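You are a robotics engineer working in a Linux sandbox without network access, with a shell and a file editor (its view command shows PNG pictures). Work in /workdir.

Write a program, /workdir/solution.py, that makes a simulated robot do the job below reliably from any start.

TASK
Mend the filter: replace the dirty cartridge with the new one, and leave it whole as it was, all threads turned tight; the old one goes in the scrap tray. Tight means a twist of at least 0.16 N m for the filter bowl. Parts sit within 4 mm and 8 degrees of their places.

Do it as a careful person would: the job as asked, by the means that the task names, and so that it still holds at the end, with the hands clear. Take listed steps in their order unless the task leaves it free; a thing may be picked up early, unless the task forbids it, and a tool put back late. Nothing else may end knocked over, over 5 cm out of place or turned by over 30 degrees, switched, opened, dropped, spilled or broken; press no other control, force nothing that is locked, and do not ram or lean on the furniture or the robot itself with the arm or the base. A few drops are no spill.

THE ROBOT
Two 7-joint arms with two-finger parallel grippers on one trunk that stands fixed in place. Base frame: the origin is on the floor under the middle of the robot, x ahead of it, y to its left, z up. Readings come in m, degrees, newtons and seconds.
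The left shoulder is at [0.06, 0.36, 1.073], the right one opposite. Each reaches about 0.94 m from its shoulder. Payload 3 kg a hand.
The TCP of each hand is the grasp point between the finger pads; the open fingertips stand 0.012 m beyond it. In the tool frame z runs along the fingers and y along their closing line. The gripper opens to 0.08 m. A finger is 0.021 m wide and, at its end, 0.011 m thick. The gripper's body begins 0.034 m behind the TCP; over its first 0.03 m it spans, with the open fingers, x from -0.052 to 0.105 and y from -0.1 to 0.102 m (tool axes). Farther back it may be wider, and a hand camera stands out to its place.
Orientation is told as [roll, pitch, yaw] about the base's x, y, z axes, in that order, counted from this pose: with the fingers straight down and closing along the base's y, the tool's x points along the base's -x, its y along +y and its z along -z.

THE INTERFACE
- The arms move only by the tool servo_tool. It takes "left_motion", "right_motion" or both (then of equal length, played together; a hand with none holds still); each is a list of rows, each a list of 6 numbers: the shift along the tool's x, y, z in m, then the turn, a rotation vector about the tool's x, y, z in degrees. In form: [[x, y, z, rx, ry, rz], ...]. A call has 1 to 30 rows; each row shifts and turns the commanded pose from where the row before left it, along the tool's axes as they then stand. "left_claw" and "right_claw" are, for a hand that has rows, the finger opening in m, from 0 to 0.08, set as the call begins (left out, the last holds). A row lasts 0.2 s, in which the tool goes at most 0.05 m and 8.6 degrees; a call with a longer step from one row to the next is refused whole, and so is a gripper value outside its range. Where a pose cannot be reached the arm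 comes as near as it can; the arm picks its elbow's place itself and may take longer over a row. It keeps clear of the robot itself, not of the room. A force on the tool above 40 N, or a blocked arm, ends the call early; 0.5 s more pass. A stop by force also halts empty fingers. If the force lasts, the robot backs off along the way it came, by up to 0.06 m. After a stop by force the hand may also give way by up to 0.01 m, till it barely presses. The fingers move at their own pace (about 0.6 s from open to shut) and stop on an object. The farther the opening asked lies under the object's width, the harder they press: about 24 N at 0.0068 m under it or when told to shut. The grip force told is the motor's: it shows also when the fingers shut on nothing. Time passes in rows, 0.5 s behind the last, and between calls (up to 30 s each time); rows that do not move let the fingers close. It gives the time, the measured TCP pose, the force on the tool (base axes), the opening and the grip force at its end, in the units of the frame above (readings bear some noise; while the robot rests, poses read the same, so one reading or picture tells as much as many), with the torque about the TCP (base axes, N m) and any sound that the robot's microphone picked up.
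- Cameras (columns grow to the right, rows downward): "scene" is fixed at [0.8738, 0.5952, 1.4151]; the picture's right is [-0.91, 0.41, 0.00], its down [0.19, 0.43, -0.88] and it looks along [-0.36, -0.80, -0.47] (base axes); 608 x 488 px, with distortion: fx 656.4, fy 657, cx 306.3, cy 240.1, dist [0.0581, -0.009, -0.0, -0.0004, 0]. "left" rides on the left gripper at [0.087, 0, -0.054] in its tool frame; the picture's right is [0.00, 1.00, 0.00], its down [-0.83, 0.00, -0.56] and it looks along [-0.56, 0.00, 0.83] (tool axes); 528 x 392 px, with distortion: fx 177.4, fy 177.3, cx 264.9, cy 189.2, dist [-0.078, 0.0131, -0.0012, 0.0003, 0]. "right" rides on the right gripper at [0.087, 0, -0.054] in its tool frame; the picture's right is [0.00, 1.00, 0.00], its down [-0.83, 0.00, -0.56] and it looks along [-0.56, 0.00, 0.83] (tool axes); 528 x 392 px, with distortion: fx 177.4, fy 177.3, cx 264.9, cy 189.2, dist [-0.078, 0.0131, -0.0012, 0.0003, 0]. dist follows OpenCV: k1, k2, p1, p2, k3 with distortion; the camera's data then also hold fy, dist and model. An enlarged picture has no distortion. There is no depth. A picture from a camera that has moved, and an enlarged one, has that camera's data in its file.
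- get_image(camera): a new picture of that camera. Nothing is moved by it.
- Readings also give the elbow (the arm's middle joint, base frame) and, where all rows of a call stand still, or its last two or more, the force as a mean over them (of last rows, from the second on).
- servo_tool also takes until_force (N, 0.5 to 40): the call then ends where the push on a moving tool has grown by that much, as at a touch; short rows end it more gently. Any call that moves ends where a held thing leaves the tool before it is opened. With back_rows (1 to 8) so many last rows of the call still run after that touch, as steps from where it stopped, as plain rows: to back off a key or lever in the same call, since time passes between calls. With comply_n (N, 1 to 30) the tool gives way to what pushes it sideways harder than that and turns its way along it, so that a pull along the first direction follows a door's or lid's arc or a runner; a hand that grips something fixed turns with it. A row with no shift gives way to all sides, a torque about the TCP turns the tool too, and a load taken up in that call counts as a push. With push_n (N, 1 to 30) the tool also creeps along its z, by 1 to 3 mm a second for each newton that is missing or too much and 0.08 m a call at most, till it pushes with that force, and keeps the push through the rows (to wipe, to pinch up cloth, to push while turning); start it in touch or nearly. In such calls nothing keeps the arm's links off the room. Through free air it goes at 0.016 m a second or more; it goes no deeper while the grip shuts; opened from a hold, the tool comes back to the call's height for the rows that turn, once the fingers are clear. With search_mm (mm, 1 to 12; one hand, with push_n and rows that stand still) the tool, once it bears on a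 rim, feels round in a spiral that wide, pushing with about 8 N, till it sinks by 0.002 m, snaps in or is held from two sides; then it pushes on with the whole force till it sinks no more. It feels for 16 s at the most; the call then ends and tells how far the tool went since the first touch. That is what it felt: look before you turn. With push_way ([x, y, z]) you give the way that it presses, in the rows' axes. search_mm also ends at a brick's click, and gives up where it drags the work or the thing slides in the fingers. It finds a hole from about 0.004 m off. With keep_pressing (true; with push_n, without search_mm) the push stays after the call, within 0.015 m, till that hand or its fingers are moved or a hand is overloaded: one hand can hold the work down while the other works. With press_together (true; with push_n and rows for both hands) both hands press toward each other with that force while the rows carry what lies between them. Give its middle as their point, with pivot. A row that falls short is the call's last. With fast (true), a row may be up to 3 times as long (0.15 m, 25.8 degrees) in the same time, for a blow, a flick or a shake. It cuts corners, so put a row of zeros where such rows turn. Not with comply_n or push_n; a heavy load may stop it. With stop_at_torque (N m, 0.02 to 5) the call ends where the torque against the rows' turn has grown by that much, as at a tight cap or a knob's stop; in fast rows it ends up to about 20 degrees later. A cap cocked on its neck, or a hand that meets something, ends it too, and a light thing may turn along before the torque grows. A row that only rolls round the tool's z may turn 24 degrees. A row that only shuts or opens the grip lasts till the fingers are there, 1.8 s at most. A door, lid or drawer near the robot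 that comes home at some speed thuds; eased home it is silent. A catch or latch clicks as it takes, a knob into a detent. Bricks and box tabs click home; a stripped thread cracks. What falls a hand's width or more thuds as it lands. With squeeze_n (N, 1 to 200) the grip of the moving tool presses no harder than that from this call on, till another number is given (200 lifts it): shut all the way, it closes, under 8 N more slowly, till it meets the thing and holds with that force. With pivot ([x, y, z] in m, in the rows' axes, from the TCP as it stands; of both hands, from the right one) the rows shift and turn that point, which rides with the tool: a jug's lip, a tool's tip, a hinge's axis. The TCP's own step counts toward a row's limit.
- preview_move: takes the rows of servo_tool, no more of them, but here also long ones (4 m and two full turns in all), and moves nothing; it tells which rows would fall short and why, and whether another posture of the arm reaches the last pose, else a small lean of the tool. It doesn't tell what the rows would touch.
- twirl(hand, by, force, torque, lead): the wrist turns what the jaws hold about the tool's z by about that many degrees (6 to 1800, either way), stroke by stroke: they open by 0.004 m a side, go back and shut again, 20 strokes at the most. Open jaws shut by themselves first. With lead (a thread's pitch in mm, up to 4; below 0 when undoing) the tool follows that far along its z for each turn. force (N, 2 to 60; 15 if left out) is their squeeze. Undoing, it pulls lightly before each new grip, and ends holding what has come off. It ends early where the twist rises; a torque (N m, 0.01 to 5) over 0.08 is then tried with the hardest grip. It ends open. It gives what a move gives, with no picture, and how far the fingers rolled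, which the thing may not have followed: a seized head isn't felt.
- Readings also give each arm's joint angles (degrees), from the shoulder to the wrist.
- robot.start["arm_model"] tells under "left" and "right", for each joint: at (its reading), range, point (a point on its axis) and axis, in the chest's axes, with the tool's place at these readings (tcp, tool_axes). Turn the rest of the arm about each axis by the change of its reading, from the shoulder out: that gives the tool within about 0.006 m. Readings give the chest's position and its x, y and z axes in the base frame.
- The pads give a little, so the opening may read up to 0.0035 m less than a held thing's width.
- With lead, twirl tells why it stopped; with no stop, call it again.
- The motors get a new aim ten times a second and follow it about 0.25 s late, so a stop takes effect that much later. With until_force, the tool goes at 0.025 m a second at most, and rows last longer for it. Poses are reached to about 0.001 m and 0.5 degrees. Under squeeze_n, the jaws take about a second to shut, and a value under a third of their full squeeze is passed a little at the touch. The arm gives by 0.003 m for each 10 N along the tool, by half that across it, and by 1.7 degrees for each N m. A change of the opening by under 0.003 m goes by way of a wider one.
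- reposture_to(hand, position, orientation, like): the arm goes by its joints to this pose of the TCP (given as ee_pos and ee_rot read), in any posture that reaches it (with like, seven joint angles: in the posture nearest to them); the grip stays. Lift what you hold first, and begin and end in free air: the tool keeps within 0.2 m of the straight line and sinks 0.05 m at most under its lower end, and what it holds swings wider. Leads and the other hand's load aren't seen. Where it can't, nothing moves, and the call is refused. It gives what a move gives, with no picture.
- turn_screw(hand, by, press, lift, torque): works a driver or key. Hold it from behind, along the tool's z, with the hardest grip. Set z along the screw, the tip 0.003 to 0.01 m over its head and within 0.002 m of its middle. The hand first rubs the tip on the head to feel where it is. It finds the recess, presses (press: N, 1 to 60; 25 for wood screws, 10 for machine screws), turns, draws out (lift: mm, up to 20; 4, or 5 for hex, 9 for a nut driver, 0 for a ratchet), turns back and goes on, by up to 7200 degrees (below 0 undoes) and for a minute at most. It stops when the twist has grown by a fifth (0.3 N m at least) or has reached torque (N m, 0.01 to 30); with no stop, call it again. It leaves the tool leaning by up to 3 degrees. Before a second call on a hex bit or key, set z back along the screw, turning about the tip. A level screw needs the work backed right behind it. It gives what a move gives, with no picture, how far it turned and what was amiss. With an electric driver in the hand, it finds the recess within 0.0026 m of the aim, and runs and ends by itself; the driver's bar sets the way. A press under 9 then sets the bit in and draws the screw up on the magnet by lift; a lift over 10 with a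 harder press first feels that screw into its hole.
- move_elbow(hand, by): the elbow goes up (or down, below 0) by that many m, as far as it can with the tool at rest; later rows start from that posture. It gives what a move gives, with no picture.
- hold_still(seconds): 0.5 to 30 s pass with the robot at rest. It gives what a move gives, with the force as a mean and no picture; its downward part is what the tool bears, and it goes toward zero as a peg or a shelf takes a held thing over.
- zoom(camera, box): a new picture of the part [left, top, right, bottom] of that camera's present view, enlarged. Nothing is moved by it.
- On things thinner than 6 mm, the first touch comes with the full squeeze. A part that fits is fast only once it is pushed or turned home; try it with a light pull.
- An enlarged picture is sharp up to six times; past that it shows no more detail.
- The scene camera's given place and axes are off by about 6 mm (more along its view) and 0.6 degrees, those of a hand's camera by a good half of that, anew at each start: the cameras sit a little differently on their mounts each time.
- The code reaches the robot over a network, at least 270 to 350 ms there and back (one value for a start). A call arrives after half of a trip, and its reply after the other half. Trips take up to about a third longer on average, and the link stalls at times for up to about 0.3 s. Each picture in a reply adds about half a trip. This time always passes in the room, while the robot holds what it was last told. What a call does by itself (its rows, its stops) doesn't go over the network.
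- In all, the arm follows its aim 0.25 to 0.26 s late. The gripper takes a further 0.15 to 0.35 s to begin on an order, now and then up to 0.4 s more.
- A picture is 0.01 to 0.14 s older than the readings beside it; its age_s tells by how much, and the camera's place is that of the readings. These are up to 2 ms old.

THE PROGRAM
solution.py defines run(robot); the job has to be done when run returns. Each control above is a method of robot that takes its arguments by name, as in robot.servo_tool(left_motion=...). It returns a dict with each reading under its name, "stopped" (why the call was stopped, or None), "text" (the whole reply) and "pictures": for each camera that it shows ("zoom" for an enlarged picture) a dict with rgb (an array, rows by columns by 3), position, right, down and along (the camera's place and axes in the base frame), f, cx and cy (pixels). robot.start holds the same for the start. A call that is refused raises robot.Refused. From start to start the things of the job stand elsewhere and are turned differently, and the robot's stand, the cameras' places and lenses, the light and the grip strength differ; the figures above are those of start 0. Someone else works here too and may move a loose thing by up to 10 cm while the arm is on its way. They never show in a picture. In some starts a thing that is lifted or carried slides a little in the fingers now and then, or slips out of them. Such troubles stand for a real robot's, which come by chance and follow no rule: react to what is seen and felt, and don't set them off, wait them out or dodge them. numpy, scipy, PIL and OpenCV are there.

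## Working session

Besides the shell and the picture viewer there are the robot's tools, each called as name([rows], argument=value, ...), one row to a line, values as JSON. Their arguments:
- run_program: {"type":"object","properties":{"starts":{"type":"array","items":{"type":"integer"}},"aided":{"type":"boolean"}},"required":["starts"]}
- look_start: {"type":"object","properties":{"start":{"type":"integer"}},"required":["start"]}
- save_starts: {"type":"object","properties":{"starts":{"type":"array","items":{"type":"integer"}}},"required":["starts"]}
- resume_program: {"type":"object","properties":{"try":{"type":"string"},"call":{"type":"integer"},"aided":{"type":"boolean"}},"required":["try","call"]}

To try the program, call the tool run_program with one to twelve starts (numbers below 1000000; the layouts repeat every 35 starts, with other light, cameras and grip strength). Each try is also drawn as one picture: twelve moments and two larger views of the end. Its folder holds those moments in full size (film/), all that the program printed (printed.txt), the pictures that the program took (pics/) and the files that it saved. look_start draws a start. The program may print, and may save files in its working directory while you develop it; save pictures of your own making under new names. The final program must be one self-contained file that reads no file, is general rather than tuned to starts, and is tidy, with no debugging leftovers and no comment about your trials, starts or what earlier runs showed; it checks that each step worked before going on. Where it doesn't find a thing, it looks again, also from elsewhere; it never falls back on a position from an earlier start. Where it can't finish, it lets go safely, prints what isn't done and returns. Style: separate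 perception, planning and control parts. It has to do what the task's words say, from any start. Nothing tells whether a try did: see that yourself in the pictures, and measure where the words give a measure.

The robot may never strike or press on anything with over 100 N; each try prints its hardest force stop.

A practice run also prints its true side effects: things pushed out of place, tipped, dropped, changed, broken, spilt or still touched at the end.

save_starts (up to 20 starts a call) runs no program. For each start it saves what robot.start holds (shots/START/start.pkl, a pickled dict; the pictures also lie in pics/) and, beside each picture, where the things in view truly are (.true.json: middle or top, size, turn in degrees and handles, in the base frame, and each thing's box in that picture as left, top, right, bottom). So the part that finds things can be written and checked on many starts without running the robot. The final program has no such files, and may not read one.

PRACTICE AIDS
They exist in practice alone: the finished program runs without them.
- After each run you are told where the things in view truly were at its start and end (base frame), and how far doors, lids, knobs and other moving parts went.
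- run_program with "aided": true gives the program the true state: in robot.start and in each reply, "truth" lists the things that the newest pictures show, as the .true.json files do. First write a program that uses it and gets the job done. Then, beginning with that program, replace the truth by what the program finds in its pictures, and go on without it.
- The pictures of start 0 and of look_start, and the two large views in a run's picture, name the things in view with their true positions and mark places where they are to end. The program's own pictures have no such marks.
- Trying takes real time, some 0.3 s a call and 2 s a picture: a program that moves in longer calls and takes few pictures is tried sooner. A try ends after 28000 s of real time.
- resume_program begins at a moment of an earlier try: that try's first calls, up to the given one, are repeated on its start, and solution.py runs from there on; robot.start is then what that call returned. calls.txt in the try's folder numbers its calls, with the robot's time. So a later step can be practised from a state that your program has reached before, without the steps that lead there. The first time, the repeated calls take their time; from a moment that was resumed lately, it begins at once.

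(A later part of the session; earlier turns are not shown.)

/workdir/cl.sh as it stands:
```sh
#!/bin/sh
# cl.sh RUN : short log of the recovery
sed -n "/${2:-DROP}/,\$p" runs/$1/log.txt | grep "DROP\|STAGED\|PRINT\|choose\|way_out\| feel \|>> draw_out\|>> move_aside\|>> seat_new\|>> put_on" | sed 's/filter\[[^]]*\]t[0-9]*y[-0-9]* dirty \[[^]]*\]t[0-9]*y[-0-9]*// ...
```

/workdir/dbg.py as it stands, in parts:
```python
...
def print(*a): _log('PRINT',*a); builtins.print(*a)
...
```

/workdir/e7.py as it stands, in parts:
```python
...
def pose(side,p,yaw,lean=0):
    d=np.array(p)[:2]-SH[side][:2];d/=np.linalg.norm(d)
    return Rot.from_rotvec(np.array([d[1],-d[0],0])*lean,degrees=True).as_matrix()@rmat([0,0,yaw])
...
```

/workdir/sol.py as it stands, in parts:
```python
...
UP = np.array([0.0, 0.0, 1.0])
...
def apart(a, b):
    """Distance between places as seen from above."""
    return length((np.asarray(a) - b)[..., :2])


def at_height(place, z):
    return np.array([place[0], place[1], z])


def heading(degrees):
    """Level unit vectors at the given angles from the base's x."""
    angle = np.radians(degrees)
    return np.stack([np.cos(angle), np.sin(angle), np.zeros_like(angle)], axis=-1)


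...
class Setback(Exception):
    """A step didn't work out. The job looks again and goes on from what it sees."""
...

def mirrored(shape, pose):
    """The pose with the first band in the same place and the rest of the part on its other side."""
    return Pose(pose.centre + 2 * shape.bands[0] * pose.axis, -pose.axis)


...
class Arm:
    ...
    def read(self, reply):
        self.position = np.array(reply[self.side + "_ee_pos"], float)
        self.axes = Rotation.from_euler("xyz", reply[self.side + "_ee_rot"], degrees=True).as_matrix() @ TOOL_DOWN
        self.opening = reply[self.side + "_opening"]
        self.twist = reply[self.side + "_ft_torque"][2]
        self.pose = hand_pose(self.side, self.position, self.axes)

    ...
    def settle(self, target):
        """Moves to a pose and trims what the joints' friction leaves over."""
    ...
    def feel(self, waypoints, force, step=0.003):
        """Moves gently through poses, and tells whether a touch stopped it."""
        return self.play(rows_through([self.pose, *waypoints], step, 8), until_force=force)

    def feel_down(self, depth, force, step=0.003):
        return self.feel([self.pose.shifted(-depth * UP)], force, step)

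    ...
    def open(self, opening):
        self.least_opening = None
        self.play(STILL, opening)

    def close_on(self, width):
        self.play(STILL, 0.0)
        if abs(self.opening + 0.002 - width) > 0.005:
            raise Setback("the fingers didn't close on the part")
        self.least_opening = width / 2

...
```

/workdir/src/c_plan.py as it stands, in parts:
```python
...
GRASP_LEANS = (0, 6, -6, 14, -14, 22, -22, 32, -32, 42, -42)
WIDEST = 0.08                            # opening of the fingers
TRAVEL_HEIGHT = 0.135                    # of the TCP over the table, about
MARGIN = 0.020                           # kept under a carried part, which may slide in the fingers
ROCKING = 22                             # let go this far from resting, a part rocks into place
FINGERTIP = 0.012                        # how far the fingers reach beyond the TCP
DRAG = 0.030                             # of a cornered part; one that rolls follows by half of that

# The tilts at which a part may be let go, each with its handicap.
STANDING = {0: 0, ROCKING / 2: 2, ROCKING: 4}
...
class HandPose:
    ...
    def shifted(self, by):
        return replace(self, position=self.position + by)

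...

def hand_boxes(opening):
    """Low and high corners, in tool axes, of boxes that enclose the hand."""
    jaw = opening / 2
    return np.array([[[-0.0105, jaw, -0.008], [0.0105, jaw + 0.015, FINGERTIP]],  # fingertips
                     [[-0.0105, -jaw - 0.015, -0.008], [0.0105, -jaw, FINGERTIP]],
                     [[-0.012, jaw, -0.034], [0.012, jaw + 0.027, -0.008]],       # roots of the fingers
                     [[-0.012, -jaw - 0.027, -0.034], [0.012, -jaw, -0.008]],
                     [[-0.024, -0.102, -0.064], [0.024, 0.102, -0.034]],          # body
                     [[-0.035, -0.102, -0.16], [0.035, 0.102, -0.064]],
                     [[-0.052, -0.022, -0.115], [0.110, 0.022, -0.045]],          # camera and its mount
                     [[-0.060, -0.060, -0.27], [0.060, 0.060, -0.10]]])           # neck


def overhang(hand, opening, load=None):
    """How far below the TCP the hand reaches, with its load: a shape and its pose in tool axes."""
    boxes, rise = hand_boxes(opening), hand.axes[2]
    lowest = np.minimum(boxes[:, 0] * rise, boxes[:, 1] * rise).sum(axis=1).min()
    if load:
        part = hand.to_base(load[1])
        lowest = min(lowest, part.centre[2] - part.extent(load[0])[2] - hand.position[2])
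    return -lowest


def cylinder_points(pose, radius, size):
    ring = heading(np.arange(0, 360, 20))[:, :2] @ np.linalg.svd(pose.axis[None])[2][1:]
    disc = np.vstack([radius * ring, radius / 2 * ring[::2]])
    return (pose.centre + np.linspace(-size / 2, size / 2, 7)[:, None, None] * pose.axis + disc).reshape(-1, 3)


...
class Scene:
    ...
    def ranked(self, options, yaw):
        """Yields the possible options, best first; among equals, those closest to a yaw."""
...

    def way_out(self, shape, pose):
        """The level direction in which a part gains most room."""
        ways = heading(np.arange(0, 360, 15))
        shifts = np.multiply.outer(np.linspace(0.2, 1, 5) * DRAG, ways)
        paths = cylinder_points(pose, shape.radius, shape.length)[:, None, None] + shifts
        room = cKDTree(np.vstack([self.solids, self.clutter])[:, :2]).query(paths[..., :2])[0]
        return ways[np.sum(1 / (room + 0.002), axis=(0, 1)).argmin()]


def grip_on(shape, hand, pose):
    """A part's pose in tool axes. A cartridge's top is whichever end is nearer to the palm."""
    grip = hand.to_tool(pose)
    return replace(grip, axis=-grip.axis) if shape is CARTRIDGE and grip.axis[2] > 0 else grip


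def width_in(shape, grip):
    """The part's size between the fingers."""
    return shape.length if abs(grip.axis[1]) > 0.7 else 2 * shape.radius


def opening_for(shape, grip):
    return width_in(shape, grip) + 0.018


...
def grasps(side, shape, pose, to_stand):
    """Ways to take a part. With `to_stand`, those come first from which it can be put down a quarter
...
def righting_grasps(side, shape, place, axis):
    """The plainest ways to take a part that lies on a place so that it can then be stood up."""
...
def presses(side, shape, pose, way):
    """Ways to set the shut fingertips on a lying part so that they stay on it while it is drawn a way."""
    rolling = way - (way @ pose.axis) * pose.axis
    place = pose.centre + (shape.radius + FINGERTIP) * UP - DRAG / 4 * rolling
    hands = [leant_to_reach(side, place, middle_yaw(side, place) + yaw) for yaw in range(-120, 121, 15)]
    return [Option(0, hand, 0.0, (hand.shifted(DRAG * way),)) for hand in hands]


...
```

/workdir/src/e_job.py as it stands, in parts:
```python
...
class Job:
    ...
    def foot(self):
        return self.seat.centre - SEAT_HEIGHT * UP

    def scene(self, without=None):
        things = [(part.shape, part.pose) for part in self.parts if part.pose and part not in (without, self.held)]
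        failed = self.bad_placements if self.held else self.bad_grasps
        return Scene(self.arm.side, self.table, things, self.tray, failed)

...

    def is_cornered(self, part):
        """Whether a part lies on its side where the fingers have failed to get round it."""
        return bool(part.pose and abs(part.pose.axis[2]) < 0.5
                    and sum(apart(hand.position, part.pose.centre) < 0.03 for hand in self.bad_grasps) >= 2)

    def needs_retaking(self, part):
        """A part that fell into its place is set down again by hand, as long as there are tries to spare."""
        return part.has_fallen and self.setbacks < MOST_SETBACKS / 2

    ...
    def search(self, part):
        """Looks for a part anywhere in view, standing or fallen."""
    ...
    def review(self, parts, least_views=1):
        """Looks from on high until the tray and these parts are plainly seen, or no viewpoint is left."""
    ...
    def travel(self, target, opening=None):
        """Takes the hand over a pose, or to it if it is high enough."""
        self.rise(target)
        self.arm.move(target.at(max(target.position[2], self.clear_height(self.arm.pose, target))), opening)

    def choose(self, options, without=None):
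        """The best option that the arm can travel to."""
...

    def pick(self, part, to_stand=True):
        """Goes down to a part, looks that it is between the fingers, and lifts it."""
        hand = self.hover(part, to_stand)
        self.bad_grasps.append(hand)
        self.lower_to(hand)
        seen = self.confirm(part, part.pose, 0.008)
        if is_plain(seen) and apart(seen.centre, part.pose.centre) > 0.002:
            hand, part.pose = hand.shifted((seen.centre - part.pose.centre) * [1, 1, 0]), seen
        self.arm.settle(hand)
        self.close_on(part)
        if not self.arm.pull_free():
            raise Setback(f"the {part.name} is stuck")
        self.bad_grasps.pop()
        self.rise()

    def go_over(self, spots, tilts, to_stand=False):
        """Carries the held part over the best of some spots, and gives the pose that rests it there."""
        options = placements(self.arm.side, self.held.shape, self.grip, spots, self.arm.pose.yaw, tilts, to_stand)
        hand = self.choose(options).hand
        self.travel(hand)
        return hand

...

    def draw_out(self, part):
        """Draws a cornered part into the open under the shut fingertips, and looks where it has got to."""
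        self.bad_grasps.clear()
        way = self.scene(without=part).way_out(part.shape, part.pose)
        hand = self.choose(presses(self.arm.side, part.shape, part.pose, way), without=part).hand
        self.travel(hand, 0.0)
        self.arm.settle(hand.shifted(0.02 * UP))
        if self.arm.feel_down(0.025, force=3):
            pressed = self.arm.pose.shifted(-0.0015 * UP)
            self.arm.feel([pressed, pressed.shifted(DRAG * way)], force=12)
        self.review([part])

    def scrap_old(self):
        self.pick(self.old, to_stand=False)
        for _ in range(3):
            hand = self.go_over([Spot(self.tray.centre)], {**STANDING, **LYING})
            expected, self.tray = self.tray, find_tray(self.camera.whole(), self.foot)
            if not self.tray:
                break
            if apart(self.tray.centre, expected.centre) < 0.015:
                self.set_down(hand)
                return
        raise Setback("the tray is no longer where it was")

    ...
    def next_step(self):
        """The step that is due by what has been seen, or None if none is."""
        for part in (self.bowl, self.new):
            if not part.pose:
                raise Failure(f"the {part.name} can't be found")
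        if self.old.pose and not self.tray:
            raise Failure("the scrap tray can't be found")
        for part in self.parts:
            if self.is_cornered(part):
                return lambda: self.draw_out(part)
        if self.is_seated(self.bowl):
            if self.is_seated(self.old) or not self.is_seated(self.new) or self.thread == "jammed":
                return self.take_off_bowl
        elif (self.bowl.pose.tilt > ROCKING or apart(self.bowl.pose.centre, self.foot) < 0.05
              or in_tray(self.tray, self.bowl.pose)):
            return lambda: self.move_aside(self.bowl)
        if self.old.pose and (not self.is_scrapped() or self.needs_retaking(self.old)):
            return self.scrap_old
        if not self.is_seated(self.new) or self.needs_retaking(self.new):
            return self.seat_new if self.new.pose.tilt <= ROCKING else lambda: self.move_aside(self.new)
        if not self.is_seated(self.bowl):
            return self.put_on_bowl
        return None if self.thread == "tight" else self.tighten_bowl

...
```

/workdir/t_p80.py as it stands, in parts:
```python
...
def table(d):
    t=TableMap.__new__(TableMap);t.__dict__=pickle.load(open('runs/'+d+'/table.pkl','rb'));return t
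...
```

```bash
cd /workdir; python - <<'EOF'
p='src/c_plan.py'; s=open(p).read()
a=s.index("    return np.array([[[-0.0105, jaw"); b=s.index("def overhang")
s=s[:a]+'''    return np.array([[[-0.0105, jaw, -0.008], [0.0105, jaw + 0.015, FINGERTIP]],   # fingertips
                     [[-0.0105, -jaw - 0.015, -0.008], [0.0105, -jaw, FINGERTIP]],
                     [[-0.012, jaw, -0.034], [0.012, jaw + 0.027, -0.008]],        # roots of the fingers
                     [[-0.012, -jaw - 0.027, -0.034], [0.012, -jaw, -0.008]],
                     [[-0.035, -0.102, -0.16], [0.035, 0.102, -0.034]],            # body
                     [[-0.052, -0.022, -0.115], [0.110, 0.022, -0.045]],           # camera and its mount
                     [[-0.060, -0.060, -0.27], [0.060, 0.060, -0.10]]])            # neck


'''+s[b:]
open(p,'w').write(s)
p='src/b_see.py'; s=open(p).read()
s=s.replace('''def mirrored(shape, pose):''','''def is_lying(pose):
    return bool(pose) and abs(pose.axis[2]) < 0.5


def mirrored(shape, pose):''')
open(p,'w').write(s)
p='src/e_job.py'; s=open(p).read()
a=s.index("        return bool(part.pose and abs(part.pose.axis[2]) < 0.5"); b=s.index("    def needs_retaking")
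s=s[:a]+'''        return is_lying(part.pose) and sum(apart(hand.position, part.pose.centre) < 0.03
                                           for hand in self.bad_grasps) >= 2

'''+s[b:]
a=s.index("    def draw_out"); b=s.index("    def scrap_old")
s=s[:a]+'''    def draw_out(self, part):
        """Gets a cornered part far enough into the open for the fingers to go round it."""
        corner = part.pose.centre
        self.bad_grasps.clear()
        for _ in range(3):
            self.drag(part, self.scene(without=part).way_out(part.shape, part.pose))
            self.review([part])
            if not is_lying(part.pose) or apart(part.pose.centre, corner) > 0.025:
                return

'''+s[b:]
s=s.replace('''    def go_over(self, spots''','''    def drag(self, part, way):
        """Presses lightly on a lying part with the shut fingertips, and draws it along the table."""
        hand = self.choose(presses(self.arm.side, part.shape, part.pose, way), without=part).hand
        self.travel(hand, 0.0)
        self.arm.settle(hand.shifted(0.02 * UP))
        if self.arm.feel_down(0.025, force=3):
            pressed = self.arm.pose.shifted(-0.0015 * UP)
            self.arm.feel([pressed, pressed.shifted(DRAG * way)], force=12)

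    def go_over(self, spots''')
open(p,'w').write(s)
EOF
echo 'SALT=1;KINDS=[0,0,1,1,2]' > cfg.py; ./mk.sh dbg.py cfg.py corner.py; awk 'length>120' sol.py
```

```text
(no output)
```

run_program(starts=[157,166,167,168,169,170,171,172], aided=true)

```text
start 157: the program ran to its end; ended at 594 s after 286 calls; force stops 0; side effects: none; picture: runs/041_start157/film.png
truly, at the start (base frame, m): cartridge middle [0.537, 0.019, 0.872], turned 42.0 degrees; filter bowl middle [0.64, -0.115, 0.91], turned -90.0 degrees; dirty cartridge middle [0.64, -0.115, 0.91], turned -90.0 degrees; scrap top [0.505, -0.13, 0.854], turned -138.0 degrees; blue t-shirt middle [0.532, 0.169, 0.876]; cup pallet middle [0.75, 0.345, 0.875], turned -90.0 degrees; scrap tray middle [0.505, -0.13, 0.861], turned -138.0 degrees; suction tool middle [1.025, 0.342, 0.91], turned -152.0 degrees
truly, at the end (base frame, m): cartridge middle [0.64, -0.114, 0.91], turned 44.0 degrees; filter bowl middle [0.64, -0.115, 0.91], turned -71.0 degrees; dirty cartridge middle [0.503, -0.13, 0.876], turned -90.0 degrees; scrap top [0.505, -0.13, 0.854], turned -138.0 degrees; scrap tray middle [0.505, -0.13, 0.861], turned -138.0 degrees; blue t-shirt middle [0.535, 0.168, 0.874]
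Setback: cornered on purpose.
Setback: the part slipped out of the fingers.
The filter is mended.

start 166: the program ran to its end; ended at 510 s after 255 calls; force stops 0; side effects: none; picture: runs/041_start166/film.png
truly, at the start (base frame, m): cartridge middle [0.826, -0.075, 0.872], turned 176.0 degrees; filter bowl middle [0.74, -0.015, 0.91], turned -90.0 degrees; dirty cartridge middle [0.74, -0.015, 0.91], turned -90.0 degrees; scrap top [0.618, 0.087, 0.854], turned -155.0 degrees; blue t-shirt middle [0.632, 0.269, 0.876]; scrap tray middle [0.618, 0.087, 0.861], turned -155.0 degrees; cup pallet middle [0.85, 0.445, 0.875], turned -90.0 degrees
truly, at the end (base frame, m): cartridge middle [0.74, -0.014, 0.91], turned 128.0 degrees; filter bowl middle [0.74, -0.015, 0.91], turned -80.0 degrees; dirty cartridge middle [0.618, 0.088, 0.876], turned -135.0 degrees; scrap top [0.618, 0.087, 0.854], turned -155.0 degrees; scrap tray middle [0.618, 0.087, 0.861], turned -155.0 degrees; blue t-shirt middle [0.632, 0.269, 0.876]
Setback: cornered on purpose.
The filter is mended.

start 167: the program ran to its end; ended at 486 s after 240 calls; force stops 0; side effects: none; picture: runs/041_start167/film.png
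truly, at the start (base frame, m): cartridge middle [0.54, -0.002, 0.872], turned -133.0 degrees; filter bowl middle [0.69, -0.115, 0.91], turned -90.0 degrees; dirty cartridge middle [0.69, -0.115, 0.91], turned -90.0 degrees; scrap top [0.591, -0.173, 0.854], turned -73.0 degrees; blue t-shirt middle [0.582, 0.169, 0.876]; scrap tray middle [0.591, -0.173, 0.861], turned -73.0 degrees; cup pallet middle [0.8, 0.345, 0.875], turned -90.0 degrees
truly, at the end (base frame, m): cartridge middle [0.691, -0.115, 0.91], turned -73.0 degrees; filter bowl middle [0.69, -0.115, 0.91], turned -81.0 degrees; dirty cartridge middle [0.587, -0.171, 0.876], turned -90.0 degrees; scrap top [0.591, -0.173, 0.854], turned -73.0 degrees; scrap tray middle [0.591, -0.173, 0.861], turned -73.0 degrees; blue t-shirt middle [0.582, 0.169, 0.876]
Setback: cornered on purpose.
The filter is mended.

start 168: the program ran to its end; ended at 566 s after 287 calls; force stops 0; side effects: none; picture: runs/041_start168/film.png
truly, at the start (base frame, m): cartridge middle [0.712, 0.019, 0.872], turned 13.0 degrees; filter bowl middle [0.69, 0.085, 0.91], turned -90.0 degrees; dirty cartridge middle [0.69, 0.085, 0.91], turned -90.0 degrees; scrap top [0.521, 0.046, 0.854], turned -77.0 degrees; scrap tray middle [0.521, 0.046, 0.861], turned -77.0 degrees; blue t-shirt middle [0.583, 0.369, 0.876]
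truly, at the end (base frame, m): cartridge middle [0.69, 0.084, 0.91], turned 71.0 degrees; filter bowl middle [0.69, 0.085, 0.91], turned -23.0 degrees; dirty cartridge middle [0.521, 0.045, 0.876], turned -150.0 degrees; scrap top [0.521, 0.046, 0.854], turned -77.0 degrees; scrap tray middle [0.521, 0.046, 0.861], turned -77.0 degrees; blue t-shirt middle [0.583, 0.369, 0.876]
Setback: cornered on purpose.
Setback: the part slipped out of the fingers.
The filter is mended.

start 169: the program ran to its end; ended at 753 s after 352 calls; force stops 0; side effects: none; picture: runs/041_start169/film.png
truly, at the start (base frame, m): cartridge middle [0.688, -0.151, 0.872], turned 94.0 degrees; filter bowl middle [0.79, -0.065, 0.91], turned -90.0 degrees; dirty cartridge middle [0.79, -0.065, 0.91], turned -90.0 degrees; scrap top [0.646, -0.055, 0.854], turned -85.0 degrees; blue t-shirt middle [0.682, 0.219, 0.876]; scrap tray middle [0.646, -0.055, 0.861], turned -85.0 degrees
truly, at the end (base frame, m): cartridge middle [0.864, 0.04, 0.865], turned 91.0 degrees; filter bowl middle [0.724, 0.052, 0.88], turned -144.0 degrees; dirty cartridge middle [0.646, -0.056, 0.876], turned -120.0 degrees; scrap top [0.646, -0.055, 0.854], turned -85.0 degrees; scrap tray middle [0.646, -0.055, 0.861], turned -85.0 degrees; blue t-shirt middle [0.682, 0.219, 0.876]; cup pallet middle [0.9, 0.395, 0.875], turned -90.0 degrees
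Setback: the new cartridge doesn't show where it was.
Setback: cornered on purpose.
Setback: the hand met something on its way down.
Setback: the hand met something on its way down.
Setback: the hand met something on its way down.
Setback: the hand met something on its way down.
Setback: the hand met something on its way down.
Setback: the hand met something on its way down.
Setback: no pose of the hand fits there.
Setback: the hand met something on its way down.
Setback: the hand met something on its way down.
Setback: no pose of the hand fits there.
Setback: the hand met something on its way down.
Stopped: the job isn't getting anywhere.
Not done: new cartridge into the filter; bowl on and tight.

start 170: the program ran to its end; ended at 531 s after 255 calls; force stops 0; side effects: none; picture: runs/041_start170/film.png
truly, at the start (base frame, m): cartridge middle [0.76, 0.2, 0.872], turned 111.0 degrees; filter bowl middle [0.74, 0.035, 0.91], turned -90.0 degrees; dirty cartridge middle [0.74, 0.035, 0.91], turned -90.0 degrees; scrap top [0.613, 0.041, 0.854], turned -13.0 degrees; blue t-shirt middle [0.633, 0.319, 0.876]; scrap tray middle [0.613, 0.041, 0.861], turned -13.0 degrees
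truly, at the end (base frame, m): cartridge middle [0.74, 0.034, 0.91], turned 123.0 degrees; filter bowl middle [0.74, 0.035, 0.91], turned -19.0 degrees; dirty cartridge middle [0.612, 0.039, 0.876], turned -104.0 degrees; scrap top [0.613, 0.041, 0.854], turned -13.0 degrees; scrap tray middle [0.613, 0.041, 0.861], turned -13.0 degrees; blue t-shirt middle [0.633, 0.319, 0.876]
Setback: cornered on purpose.
The filter is mended.

start 171: the program ran to its end; ended at 735 s after 358 calls; force stops 0; side effects: none; picture: runs/041_start171/film.png
truly, at the start (base frame, m): cartridge middle [0.667, -0.034, 0.872], turned 107.0 degrees; filter bowl middle [0.79, -0.115, 0.91], turned -90.0 degrees; dirty cartridge middle [0.79, -0.115, 0.91], turned -90.0 degrees; scrap top [0.653, -0.163, 0.854], turned -90.0 degrees; blue t-shirt middle [0.682, 0.169, 0.876]; scrap tray middle [0.653, -0.163, 0.861], turned -90.0 degrees
truly, at the end (base frame, m): cartridge middle [0.789, -0.115, 0.91], turned 110.0 degrees; filter bowl middle [0.79, -0.115, 0.91], turned -144.0 degrees; dirty cartridge middle [0.652, -0.164, 0.876], turned -120.0 degrees; scrap top [0.653, -0.163, 0.854], turned -90.0 degrees; scrap tray middle [0.653, -0.163, 0.861], turned -90.0 degrees; blue t-shirt middle [0.682, 0.169, 0.876]
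Setback: cornered on purpose.
Setback: the hand met something on its way down.
Setback: the hand met something on its way down.
The filter is mended.

start 172: the program ran to its end; ended at 1598 s after 530 calls; force stops 0; side effects: vf bowl on the floor; picture: runs/041_start172/film.png
truly, at the start (base frame, m): cartridge middle [0.687, 0.002, 0.872], turned 70.0 degrees; filter bowl middle [0.79, -0.115, 0.91], turned -90.0 degrees; dirty cartridge middle [0.79, -0.115, 0.91], turned -90.0 degrees; scrap top [0.677, -0.177, 0.854], turned -85.0 degrees; blue t-shirt middle [0.682, 0.169, 0.876]; cup pallet middle [0.9, 0.345, 0.875], turned -90.0 degrees; scrap tray middle [0.677, -0.177, 0.861], turned -85.0 degrees
truly, at the end (base frame, m): cartridge middle [0.79, -0.114, 0.91], turned 91.0 degrees; filter bowl middle [-0.527, -0.514, 0.026], turned -158.0 degrees; dirty cartridge middle [0.712, -0.204, 0.884], turned -157.0 degrees; scrap top [0.744, -0.173, 0.873], turned -12.0 degrees; scrap tray middle [0.744, -0.176, 0.879], turned -12.0 degrees; blue t-shirt middle [0.682, 0.169, 0.876]
Setback: cornered on purpose.
Setback: the dirty cartridge doesn't show where it was.
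Setback: the tray is no longer where it was.
Setback: the bowl doesn't show where it was.
Stopped: the bowl can't be found.
Not done: bowl on and tight.
```

```bash
cd /workdir; cp v/good_034.py solution.py; sed -n '/DROP/,$p' runs/041_start172/log.txt | grep "DROP\|STAGED\|PRINT\|choose\| feel \|>> [a-z_]*\|TEXT" | grep -v ">> review\|>> make_safe" | sed 's/  */ /g; s/feel \[.*\] -> /feel /; s/ op 0.*//; s/choose \[[^]]*\] -> O/choose/' | cut -c1-190 | head -48
```

```text
[109 225] DROP kind 0 11.4 O(2.0 H([ 749.4 -187.2 895.7] yaw 90 lean [35.4 0.4]) 0.049)
[111 238] feel [H([ 749.4 -187.2 895.7] yaw 90 lean [35.4 0.4])] 4 -> False H([ 748.7 -186. 893.5] yaw 90 lean [35.5 0.3])
[118 245] choose [O(0.0 H([ 715.2 -181.7 872.6] yaw -0 lean [ 0. -0.]) 0.000),O(0.0 H([ 715.2 -181.7 872.6] yaw 90 lean [ 0. -0.]) 0.000),O(0.0 H([ 715.2 -181.7 872.6] yaw 180 lean [ 0. -0.]
[120 258] feel [H([ 715.2 -181.7 872.6] yaw -0 lean [ 0. -0.])] 5 -> True H([ 712.9 -180.5 874.8] yaw 0 lean [ 0.6 -0.1])
[122 259] STAGED filter[689 -62 880]t0y-99 dirty [ 673 -176 876]t0y-75 cartri[ 750 -183 865]t90y0
[122 259] PRINT Setback: cornered on purpose.
[128 262] >> move_aside new cartridge filter[689 -62 880]t0y-99 dirty [ 673 -176 876]t0y-75 cartri[ 750 -183 865]t90y0
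[129 262] choose(7.6 H([ 749.7 -198.1 872.7] yaw 90 lean [22. -0.]) 0.049) 
[135 286] feel False H([ 748.4 -196.4 872.8] yaw 90 lean [21.8 -0.3])
[140 298] feel [H([ 749.8 -197.1 880.3] yaw 90 lean [22.2 0.1])] 6 0.0020 -> False H([ 750.7 -195.9 880.1] yaw 90 lean [22.2 0.1])
[142 300] >> put_aside filter[689 -62 880]t0y-99 dirty [ 683 -165 959]t1y-83 cartri[ 752 -180 947]t90y0
[143 300] choose(15.9 H([692.7 9.7 893.3] yaw 135 lean [-32.7 -32.8]) 0.049) 
[148 312] feel [H([694.3 11.6 889. ] yaw 135 lean [-33. -32.8])] 4 0.0030 -> True H([695.3 10.8 929.2] yaw 135 lean [-32.9 -33. ])
[194 469] >> scrap_old filter[690 -65 880]t0y-102 dirty [597 -9 881]t36y-18 cartri[683 25 872]t0y94
[195 469] choose(0.0 H([ 673.3 -176.3 880.9] yaw 120 lean [0. 0.]) 0.049) 
[197 474] PRINT Setback: the dirty cartridge doesn't show where it was.
[267 771] >> scrap_old filter[690 -65 880]t0y-102 dirty [597 -9 881]t36y-18 cartri[683 25 872]t0y94
[268 771] choose(4.8 H([594.3 -6.4 893.5] yaw 138 lean [0. 0.]) 0.049) 
[275 786] feel False H([594.7 -8.1 894.1] yaw 138 lean [0. 0.])
[279 793] feel [H([594.4 -7.8 902.4] yaw 138 lean [0. 0.])] 6 0.0020 -> False H([594.3 -7.9 902.5] yaw 138 lean [0. 0.])
[282 795] choose(4.0 H([657.6 -9.5 893.4] yaw 93 lean [15.7 0.9]) 0.049) 
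[285 798] choose(4.0 H([666.9 12.3 893.4] yaw 49 lean [ 11.9 -10.4]) 0.049) 
[288 802] choose(4.0 H([684.6 7.3 886.2] yaw 94 lean [-30.2 -2.1]) 0.049) 
[290 806] PRINT Setback: the tray is no longer where it was.
[291 808] feel [H([684.1 7.7 978.8] yaw 94 lean [-30.1 -1.9])] 6 0.0020 -> False H([684.2 7.5 978.5] yaw 94 lean [-30. -1.8])
[291 808] >> put_aside filter[690 -65 880]t0y-102 dirty [685 -2 968]t66y-44 cartri[683 25 872]t0y94
[292 808] choose(15.9 H([ 677.9 -134. 887.5] yaw 94 lean [26.7 1.8]) 0.049) 
[295 818] feel [H([ 679.2 -134.3 876.5] yaw 93 lean [26.5 1.7])] 4 0.0030 -> True H([ 679.9 -134.6 887.5] yaw 93 lean [26.5 1.7])
[354 1014] >> scrap_old filter[691 -65 880]t0y-102 dirty [ 680 -134 872]t0y-67 cartri[683 25 872]t0y94
[355 1014] choose(0.0 H([ 679.8 -133.9 877.1] yaw 75 lean [ 5.8 -1.6]) 0.049) 
[360 1030] feel False H([ 680.5 -134.3 876.4] yaw 75 lean [ 5.7 -1.4])
[364 1038] feel [H([ 679.6 -134.8 885.7] yaw 75 lean [ 5.7 -1.4])] 6 0.0020 -> False H([ 679. -133.6 885.2] yaw 75 lean [ 5.7 -1.4])
[368 1040] choose(2.0 H([646.7 -6. 884.2] yaw 75 lean [-4. 1.3]) 0.049) 
[371 1045] choose(0.0 H([627.1 -9.8 881.6] yaw 0 lean [-0.4 -6.8]) 0.049) 
[375 1054] feel [H([627.7 -8.6 869.4] yaw -0 lean [-0.5 -7.1])] 4 0.0030 -> True H([628. -8.5 889.5] yaw -0 lean [-0.5 -7. ])
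[379 1057] >> seat_new filter[692 -66 880]t0y-102 dirty [626 -5 882]t6y-142 cartri[683 25 872]t0y94
[380 1057] choose(5.2 H([682.2 25.1 887.6] yaw -15 lean [0. 0.]) 0.049) 
[385 1073] feel False H([682.8 24.1 887.6] yaw -15 lean [0.3 0. ])
[391 1085] TEXT servo_tool ['heard: thud, thud']
[392 1087] feel [H([683.9 25.4 897.3] yaw -15 lean [-0.1 0.2])] 6 0.0020 -> False H([684.5 24.1 897.3] yaw -15 lean [0. 0.])
[396 1089] choose(0.0 H([ 788.4 -115.6 927.2] yaw -15 lean [-1.4 -0.3]) 0.049) 
[402 1104] feel [H([ 788.7 -115.9 915.3] yaw -15 lean [-1.8 -0.6])] 7 0.0020 -> True H([ 789.3 -115.9 927.3] yaw -15 lean [-1.8 -0.6])
[407 1109] >> put_on_bowl filter[-527 -514 26]t92y-158 dirty [ 712 -204 884]t79y-157 cartri[ 790 -114 910]t0y91
[408 1109] choose(0.0 H([690.4 -65.7 885.8] yaw 30 lean [0. 0.]) 0.070) 
[410 1114] PRINT Setback: the bowl doesn't show where it was.
[529 1522] PRINT Stopped: the bowl can't be found.
[530 1598] PRINT Not done: bowl on and tight.
```

View /workdir/runs/041_start172/film.png

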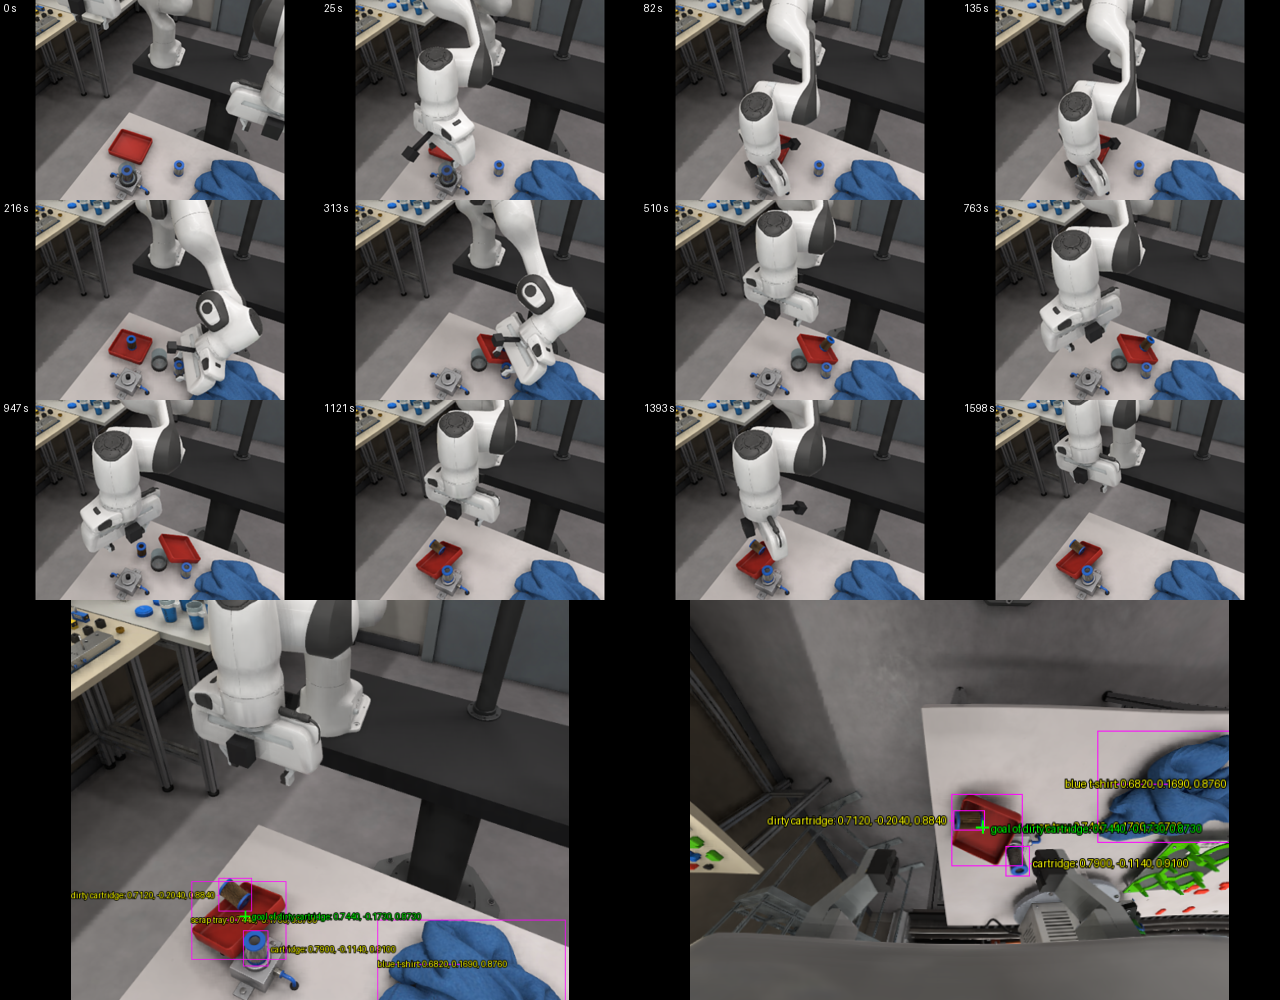

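```bash
cd /workdir; grep -h "close_on" runs/041_start172/log.txt | sed 's/H(.*) op/op/' | tail -n 7 | cut -c1-80; python - <<'EOF'
import glob,re,collections,numpy as np
d=collections.defaultdict(list)
for f in glob.glob('/workdir/runs/0[2-4]*_start*/log.txt'):
    if int(f.split('/')[3][:3])<24: continue
    for l in open(f):
        m=re.search(r'close_on (0\.\d+) .* op (0\.\d+)',l)
        if m: d[m[1]].append((float(m[2]),f.split('/')[3],l.split(']')[0]))
for w,v in d.items():
    v.sort();o=np.array([x[0] for x in v])
    print(w,len(o),np.percentile(o,[0,1,10,50,90,99,100]).round(4));print('   top',v[-7:]);print('   low',v[:3])
EOF
./cl.sh 041_start169 STAGED | grep -v ">> move_aside\|met something" | head -36; for s in 157 168; do ./cl.sh 041_start$s STAGED | head -9; done
```

```text
[55 137]    close_on 0.0520 -> None  op 0.0482
[80 183]    close_on 0.0309 -> None  op 0.0297
[104 221]    close_on 0.0309 -> None  op 0.0299
[139 296]    close_on 0.0309 -> None  op 0.0329
[278 791]    close_on 0.0309 -> None  op 0.03
[363 1036]    close_on 0.0309 -> None  op 0.0292
[391 1085]    close_on 0.0309 -> None  op 0.0315
0.0520 1050 [0.0475 0.048  0.0483 0.0492 0.0497 0.0516 0.052 ]
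   top [(0.0517, '027_start104', '[206 491'), (0.0517, '027_start104', '[230 531'), (0.0517, '027_start104', '[330 713'), (0.0517, '027_start104', '[721 1377'), (0.0518, '027_start104', '[349 742'), (0.0518, '027_start104', '[413 842'), (0.052, '027_start104', '[578 1127')]
   low [(0.0475, '028_start100', '[87 195'), (0.0476, '027_start101', '[446 773'), (0.0476, '031_start119', '[216 464')]
0.0309 301 [0.0284 0.0286 0.0289 0.0297 0.0301 0.0305 0.0329]
   top [(0.0304, '040_start164', '[74 175'), (0.0305, '030_start109', '[74 166'), (0.0305, '033_start151', '[77 172'), (0.0305, '041_start171', '[74 183'), (0.0306, '026_start84', '[76 160'), (0.0315, '041_start172', '[391 1085'), (0.0329, '041_start172', '[139 296')]
   low [(0.0284, '028_start97', '[135 325'), (0.0285, '030_start111', '[100 213'), (0.0285, '039_start160', '[137 285')]
0.0600 3 [0.0591 0.0591 0.0591 0.0592 0.0592 0.0592 0.0592]
   top [(0.0591, '031_start128', '[156 328'), (0.0592, '027_start102', '[230 462'), (0.0592, '027_start102', '[90 207')]
   low [(0.0591, '031_start128', '[156 328'), (0.0592, '027_start102', '[230 462'), (0.0592, '027_start102', '[90 207')]
0.0440 1 [0.0435 0.0435 0.0435 0.0435 0.0435 0.0435 0.0435]
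   top [(0.0435, '027_start93', '[109 235')]
   low [(0.0435, '027_start93', '[109 235')]
[141 322] STAGED cartri[830 1 865]t90y89
[141 322] PRINT Setback: cornered on purpose.
[148 330] choose(4.8 H([823.5 1.8 869.9] yaw -1 lean [ -0.6 -22. ]) 0.049) 
[152 347] feel True H([820.4 1.3 880.6] yaw -1 lean [ -0.6 -22. ])
[161 352] choose(4.8 H([822.3 1.5 868.8] yaw 179 lean [ -0.8 -32. ]) 0.049) 
[166 374] feel True H([812.6 1.4 887.2] yaw 178 lean [ -1. -31.4])
[174 383] >> draw_out new cartridge cartri[830 1 865]t90y89
[174 383] way_out CART P([831.4 1.6 862.4] tilt 89.2 hd -2 s 0.98) -> [0.866 0.5 0. ] 
[175 383] choose(0.0 H([831.3 -2.3 890. ] yaw 100 lean [ 7.6 -16.3]) 0.000) 
[178 398] feel [H([831.1 -1.9 885.1] yaw 100 lean [ 8. -16.3])] 3 0.0030 -> True H([832.3 -1.2 893.9] yaw 100 lean [ 8. -16.3])
[179 401] feel False H([845.5 7. 894.7] yaw 100 lean [ 7.9 -16.2])
[184 406] way_out CART P([839.2 4.1 862.5] tilt 89.1 hd -1 s 0.99) -> [0.866 0.5 0. ] 
[185 406] choose(0.0 H([8.391e+02 2.000e-01 8.900e+02] yaw 25 lean [ 8.8 -19.1]) 0.000) 
[191 420] feel [H([8.381e+02 1.000e-01 8.855e+02] yaw 25 lean [ 8.5 -19.2])] 3 0.0030 -> True H([8.388e+02 4.000e-01 8.943e+02] yaw 25 lean [ 8.5 -19.2])
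[192 423] feel False H([853.4 11. 894.1] yaw 25 lean [ 8.5 -19.3])
[197 427] way_out CART P([845.2 6.4 862.4] tilt 88.9 hd -0 s 1.00) -> [0.866 0.5 0. ] 
[198 427] choose(0.0 H([845.2 2.6 890. ] yaw 10 lean [ 10.1 -21.8]) 0.000) 
[204 440] feel [H([844.5 1.9 885.4] yaw 10 lean [ 10. -21.8])] 3 0.0030 -> True H([844.6 3.3 894.3] yaw 10 lean [ 10. -21.7])
[205 443] feel True H([860.5 12.3 894.8] yaw 10 lean [ 10. -21.6])
[211 447] choose(7.6 H([838.5 10.6 869.4] yaw -0 lean [ -0. -22.]) 0.049) 
[217 465] feel True H([832.8 9. 881.9] yaw 0 lean [ -0.3 -22.1])
[226 470] choose(4.8 H([844.5 10.8 868.6] yaw 180 lean [ 0. -32.]) 0.049) 
[231 495] feel True H([833.5 9.8 889.6] yaw 180 lean [ -0.1 -31.9])
[239 504] >> draw_out new cartridge cartri[852 10 865]t90y90
[239 504] way_out CART P([853.4 11.3 862.6] tilt 89.2 hd 0 s 1.00) -> [0.866 0.5 0. ] 
[240 504] choose(0.0 H([853.4 7.6 890.2] yaw 10 lean [ 11.3 -24.5]) 0.000) 
[246 521] feel [H([852.5 8.1 885.4] yaw 10 lean [ 11.3 -24.5])] 3 0.0030 -> True H([852.6 8. 894.8] yaw 10 lean [ 11.3 -24.5])
[247 523] feel False H([867.4 16.3 895.2] yaw 10 lean [ 11.3 -24.5])
[252 527] way_out CART P([860.3 13. 861.7] tilt 89.3 hd 0 s 0.99) -> [0.7071 0.7071 0. ] 
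[253 527] choose(0.0 H([860.3 7.8 889.2] yaw 190 lean [ 12.5 -27.3]) 0.000) 
[256 540] feel [H([860.4 7.2 884. ] yaw 189 lean [ 12.6 -27.2])] 3 0.0030 -> True H([859.9 6.7 894.8] yaw 189 lean [ 12.6 -27.2])
[257 543] feel True H([871.9 17. 894.8] yaw 189 lean [ 12.5 -27.6])
[262 551] way_out CART P([868.3 19.7 862.5] tilt 89.2 hd 1 s 0.99) -> [0. 1. 0.] 
[263 551] choose(0.0 H([868.4 12.2 890. ] yaw 190 lean [ 12.5 -27.2]) 0.000) 
[269 567] feel [H([867.5 12.2 884.4] yaw 190 lean [ 12.6 -27.2])] 3 0.0030 -> True H([867.7 11.4 894.5] yaw 190 lean [ 12.6 -27.2])
[270 570] feel False H([863.5 39.7 894.9] yaw 190 lean [ 12.4 -27.5])
[130 278] STAGED cartri[ 621 -178 865]t90y-1
[130 278] PRINT Setback: cornered on purpose.
[136 283] >> move_aside new cartridge cartri[ 621 -178 865]t90y-1
[137 283] choose(7.6 H([ 619.8 -193.4 872.1] yaw 89 lean [22. -0.5]) 0.049) 
[144 306] feel False H([ 621.8 -194.1 869.6] yaw 89 lean [22.4 -0.4])
[148 313] feel [H([ 621.3 -192.5 879.3] yaw 89 lean [21.8 -0.7])] 6 0.0020 -> False H([ 621.2 -192.4 879.6] yaw 89 lean [21.8 -0.6])
[151 315] choose(11.5 H([ 766.9 -118.2 892. ] yaw 133 lean [-33.3 -32. ]) 0.049) 
[156 329] PRINT Setback: the part slipped out of the fingers.
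[176 394] >> seat_new cartri[750 -95 872]t0y45
[112 242] STAGED cartri[505 10 877]t64y157
[112 242] PRINT Setback: cornered on purpose.
[118 246] >> move_aside new cartridge cartri[505 10 877]t64y157
[119 246] choose(2.4 H([499.5 9.2 884.8] yaw 21 lean [-10.5 -10.4]) 0.049) 
[126 272] feel False H([500. 10.2 883.4] yaw 21 lean [-10.7 -10.2])
[133 283] feel [H([500.2 10.1 890.9] yaw 21 lean [-10.4 -10.5])] 6 0.0020 -> False H([499.7 10. 890.5] yaw 21 lean [-10.4 -10.5])
[136 285] choose(13.6 H([734.3 215.8 884.2] yaw -69 lean [32.6 12.3]) 0.049) 
[139 299] feel [H([735. 215.7 872.6] yaw -69 lean [32.6 12.2])] 4 0.0030 -> True H([733.2 215.5 885.6] yaw -69 lean [32.6 12.2])
[146 308] >> seat_new cartri[737 207 872]t0y75
```

```bash
cd /workdir; python - <<'EOF'
p='src/c_plan.py'; s=open(p).read()
s=s.replace('''WIDEST = 0.08                            # opening of the fingers
''','''WIDEST = 0.08                            # opening of the fingers
FINGER_GAP = 0.009                       # between a part and each of the fingers opened for it
''')
s=s.replace('''DRAG = 0.030                             # of a cornered part; one that rolls follows by half of that
''','''DRAG = 0.030                             # of a cornered part; one that rolls follows by half of that
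CRAMPED = 20                             # the cost of a hand pose that all but touches something
''')
a=s.index("def hand_boxes"); b=s.index("def overhang")
s=s[:a]+'''def hand_boxes(opening):
    """Low and high corners, in tool axes, of boxes that enclose the hand and the way its fingers close."""
    shut, jaw = opening / 2 - FINGER_GAP, opening / 2
    return np.array([[[-0.0105, shut, -0.008], [0.0105, jaw + 0.015, FINGERTIP]],   # fingertips
                     [[-0.0105, -jaw - 0.015, -0.008], [0.0105, -shut, FINGERTIP]],
                     [[-0.012, shut, -0.034], [0.012, jaw + 0.027, -0.008]],        # roots of the fingers
                     [[-0.012, -jaw - 0.027, -0.034], [0.012, -shut, -0.008]],
                     [[-0.035, -0.102, -0.16], [0.035, 0.102, -0.034]],             # body
                     [[-0.052, -0.022, -0.115], [0.110, 0.022, -0.045]],            # camera and its mount
                     [[-0.060, -0.060, -0.27], [0.060, 0.060, -0.10]]])             # neck


'''+s[b:]
s=s.replace("    return width_in(shape, grip) + 0.018","    return width_in(shape, grip) + 2 * FINGER_GAP")
a=s.index("    def way_out"); b=s.index("def grip_on")
s=s[:a]+'''    def is_cramped(self, options, yaw):
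        """Whether even the best of some options all but touches something."""
        best = next(self.ranked(options, yaw), None)
        return best is None or self.cost(best.hand, best.opening) > CRAMPED

    def way_out(self, shape, pose):
        """The level direction in which a lying part gains room and comes to where it can be taken."""
        things = cKDTree(np.vstack([self.solids, self.clutter])[:, :2])
        body = cylinder_points(pose, shape.radius, shape.length)

        def cost(way):
            path = body + np.linspace(0.2, 1, 5)[:, None, None] * DRAG * way
            goal = at_height(pose.centre + 2 * DRAG * way, self.table.foot[2])
            taking = [self.cost(hand, 2 * (shape.radius + FINGER_GAP))
                      for hand in righting_grasps(self.side, shape, goal, pose.axis)]
            return np.mean(2 / (things.query(path[..., :2])[0] + 0.002)) + min([CRAMPED, *taking])

        return min(heading(np.arange(0, 360, 15)), key=cost)


'''+s[b:]
open(p,'w').write(s)

p='src/d_ctl.py'; s=open(p).read()
s=s.replace('''        if abs(self.opening + 0.002 - width) > 0.005:
            raise Setback("the fingers didn't close on the part")
''','''        if not width - 0.007 < self.opening < width + 0.0004:
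            raise Setback("the fingers didn't close on the part alone")
''')
open(p,'w').write(s)

p='src/e_job.py'; s=open(p).read()
a=s.index("    def is_cornered"); b=s.index("    def needs_retaking")
s=s[:a]+'''    def is_cornered(self, part, to_stand):
        """Whether a part lies on its side where the fingers don't get round it."""
        if not is_lying(part.pose):
            return False
        misses = sum(apart(hand.position, part.pose.centre) < 0.03 for hand in self.bad_grasps)
        options = grasps(self.arm.side, part.shape, part.pose, to_stand)
        return misses >= 2 or self.scene(without=part).is_cramped(options, self.arm.pose.yaw)

'''+s[b:]
a=s.index("    def draw_out"); b=s.index("    def scrap_old")
s=s[:a]+s[b:]
a=s.index("    def drag(self"); b=s.index("    def go_over")
s=s[:a]+s[b:]
s=s.replace('''        for part in self.parts:
            if self.is_cornered(part):
                return lambda: self.draw_out(part)
''','')
s=s.replace('''    def pick(self, part, to_stand=True):
        """Goes down to a part, looks that it is between the fingers, and lifts it."""
''','''    def draw_out(self, part):
        """Draws a cornered part toward the open under the shut fingertips, and looks where it has got to."""
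        self.bad_grasps.clear()
        way = self.scene(without=part).way_out(part.shape, part.pose)
        hand = self.choose(presses(self.arm.side, part.shape, part.pose, way), without=part).hand
        self.travel(hand, 0.0)
        self.arm.settle(hand.shifted(0.02 * UP))
        if self.arm.feel_down(0.025, force=3):
            pressed = self.arm.pose.shifted(-0.0015 * UP)
            self.arm.feel([pressed, pressed.shifted(DRAG * way)], force=12)
        self.review([part])
        if not part.pose:
            raise Setback(f"the {part.name} has rolled out of sight")

    def pick(self, part, to_stand=True):
        """Goes down to a part, looks that it is between the fingers, and lifts it."""
        for _ in range(4):
            if self.is_cornered(part, to_stand):
                self.draw_out(part)
''')
open(p,'w').write(s)
EOF
./mk.sh; cp v/good_034.py solution.py; awk 'length>120' sol.py; tail -n 22 dbg.py; head -30 t_p80.py
```

```text
    r=_mn(view,shape,expected,reach)
    _DATA.append(dict(call=_CLK[1],pic=view._pic,eye=view.eye,shape=_f(shape),expected=(expected.centre,expected.axis),reach=reach,result=r and (r.centre,r.axis,r.support),truth={k:dict(v) for k,v in _T.items()}))
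    return r
_vi=View.__init__
def _vinit(s,picture,eye): _vi(s,picture,eye);s._pic=picture
View.__init__=_vinit
_cv=Camera._view
def _cview(s,reply,key):
    v=_cv(s,reply,key);d=length(v.eye-s._carrier()[1]@s.shift-v._pic['position'])
    if d>0.0035:_log('     CREEP',round(d*1000,1))
    return v
Camera._view=_cview
_run=run;_JOB=[]
_ji=Job.__init__
def _jinit(s,r): _ji(s,r);_JOB.append(s)
Job.__init__=_jinit
def run(robot):
    try: _run(_Spy(robot))
    finally:
        _log('END',_tr());pickle.dump(_DATA,open('fits.pkl','wb'))
        if _JOB and _JOB[0].table:
            t=_JOB[0].table;_log('hose',t.hose_bearing());pickle.dump(t.__dict__,open('table.pkl','wb'));cv2.imwrite('tablemap.png',cv2.resize((t.bare*230).astype(np.uint8)[::-1,::-1],None,fx=3,fy=3,interpolation=0))
import pickle,numpy as np,time
from sol import *
import sol
from itertools import islice
def table(d):
    t=TableMap.__new__(TableMap);t.__dict__=pickle.load(open('runs/'+d+'/table.pkl','rb'));return t
def show(o):return f'{o.handicap:.1f} {(o.hand.position*1000).round()} yaw {o.hand.yaw:.0f} lean {o.hand.lean[:2].round()} op {o.opening:.3f}'
def parts(sc,hand,opening):
    floor=sc.table.foot[2];boxes=hand_boxes(opening)
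    def gaps(points):
        local = ((points - hand.position) @ hand.axes)[:, None]
        return length(np.maximum(np.maximum(boxes[:, 0] - local, local - boxes[:, 1]), 0))
    distance = apart(sc.clutter, hand.position)
    clutter = sc.clutter[(distance > CARTRIDGE.radius + 0.008) & (distance < 0.25)]
    s=gaps(np.vstack([sc.solids, sc.solids - 0.012 * UP])).min(axis=1)
    return f"clear {1000*(hand.position[2]-overhang(hand,opening)-floor):.0f} stretch {1000*stretch(sc.side,hand):.0f}/{1000*stretch(sc.side, hand.at(floor + TRAVEL_HEIGHT)):.0f} fing {np.sum(gaps(clutter + 0.02 * UP)[:, :2] < 0.006)} body {np.sum(gaps(clutter + 0.075 * UP)[:, 4:] < 0.005)} solid {s.min()*1000:.0f}/{np.sum(s==0)} wristz {1000*(wrist_place(sc.side, hand)[2]-floor):.0f}"
def best(sc,opts,yaw,n=3):
    t0=time.time();r=list(islice(sc.ranked(opts,yaw),n))
    for o in r:print('   ',show(o),'cost',round(sc.cost(o.hand,o.opening),1),[round(sc.cost(h,o.opening),1) for h in o.sequels],parts(sc,o.hand,o.opening))
    print('    t',round(time.time()-t0,1));return r
V=lambda *a:np.array(a)/1000
if __name__=='__main__':
    t=table('024_start80');tray=Tray(V(530,-125,854),heading(np.array([16.,106.])),np.array([0.05,0.06]),True)
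    sc=Scene('right',t,[(BOWL,Pose(V(610,-7,880),UP)),(CARTRIDGE,Pose(V(529,-124,876),UP))],tray,[])
    p=Pose(V(763,-9,865),heading(np.array(149.)));o=best(sc,grasps('right',CARTRIDGE,p,True),149)[0]
    sp=sc.free_spots(o.hand.position);print([(s.place[:2].round(3),round(s.handicap,1)) for s in sp])
    g=grip_on(CARTRIDGE,o.hand,p)
    best(sc,placements('right',CARTRIDGE,g,sp,o.hand.yaw,RATHER_STANDING,True),o.hand.yaw)
    print('standing');best(sc,placements('right',CARTRIDGE,g,sp,o.hand.yaw,STANDING,True),o.hand.yaw,6)
    sp=sc.free_spots(o.hand.position,15);print([(s.place[:2].round(3),round(s.handicap,1)) for s in sp])
```

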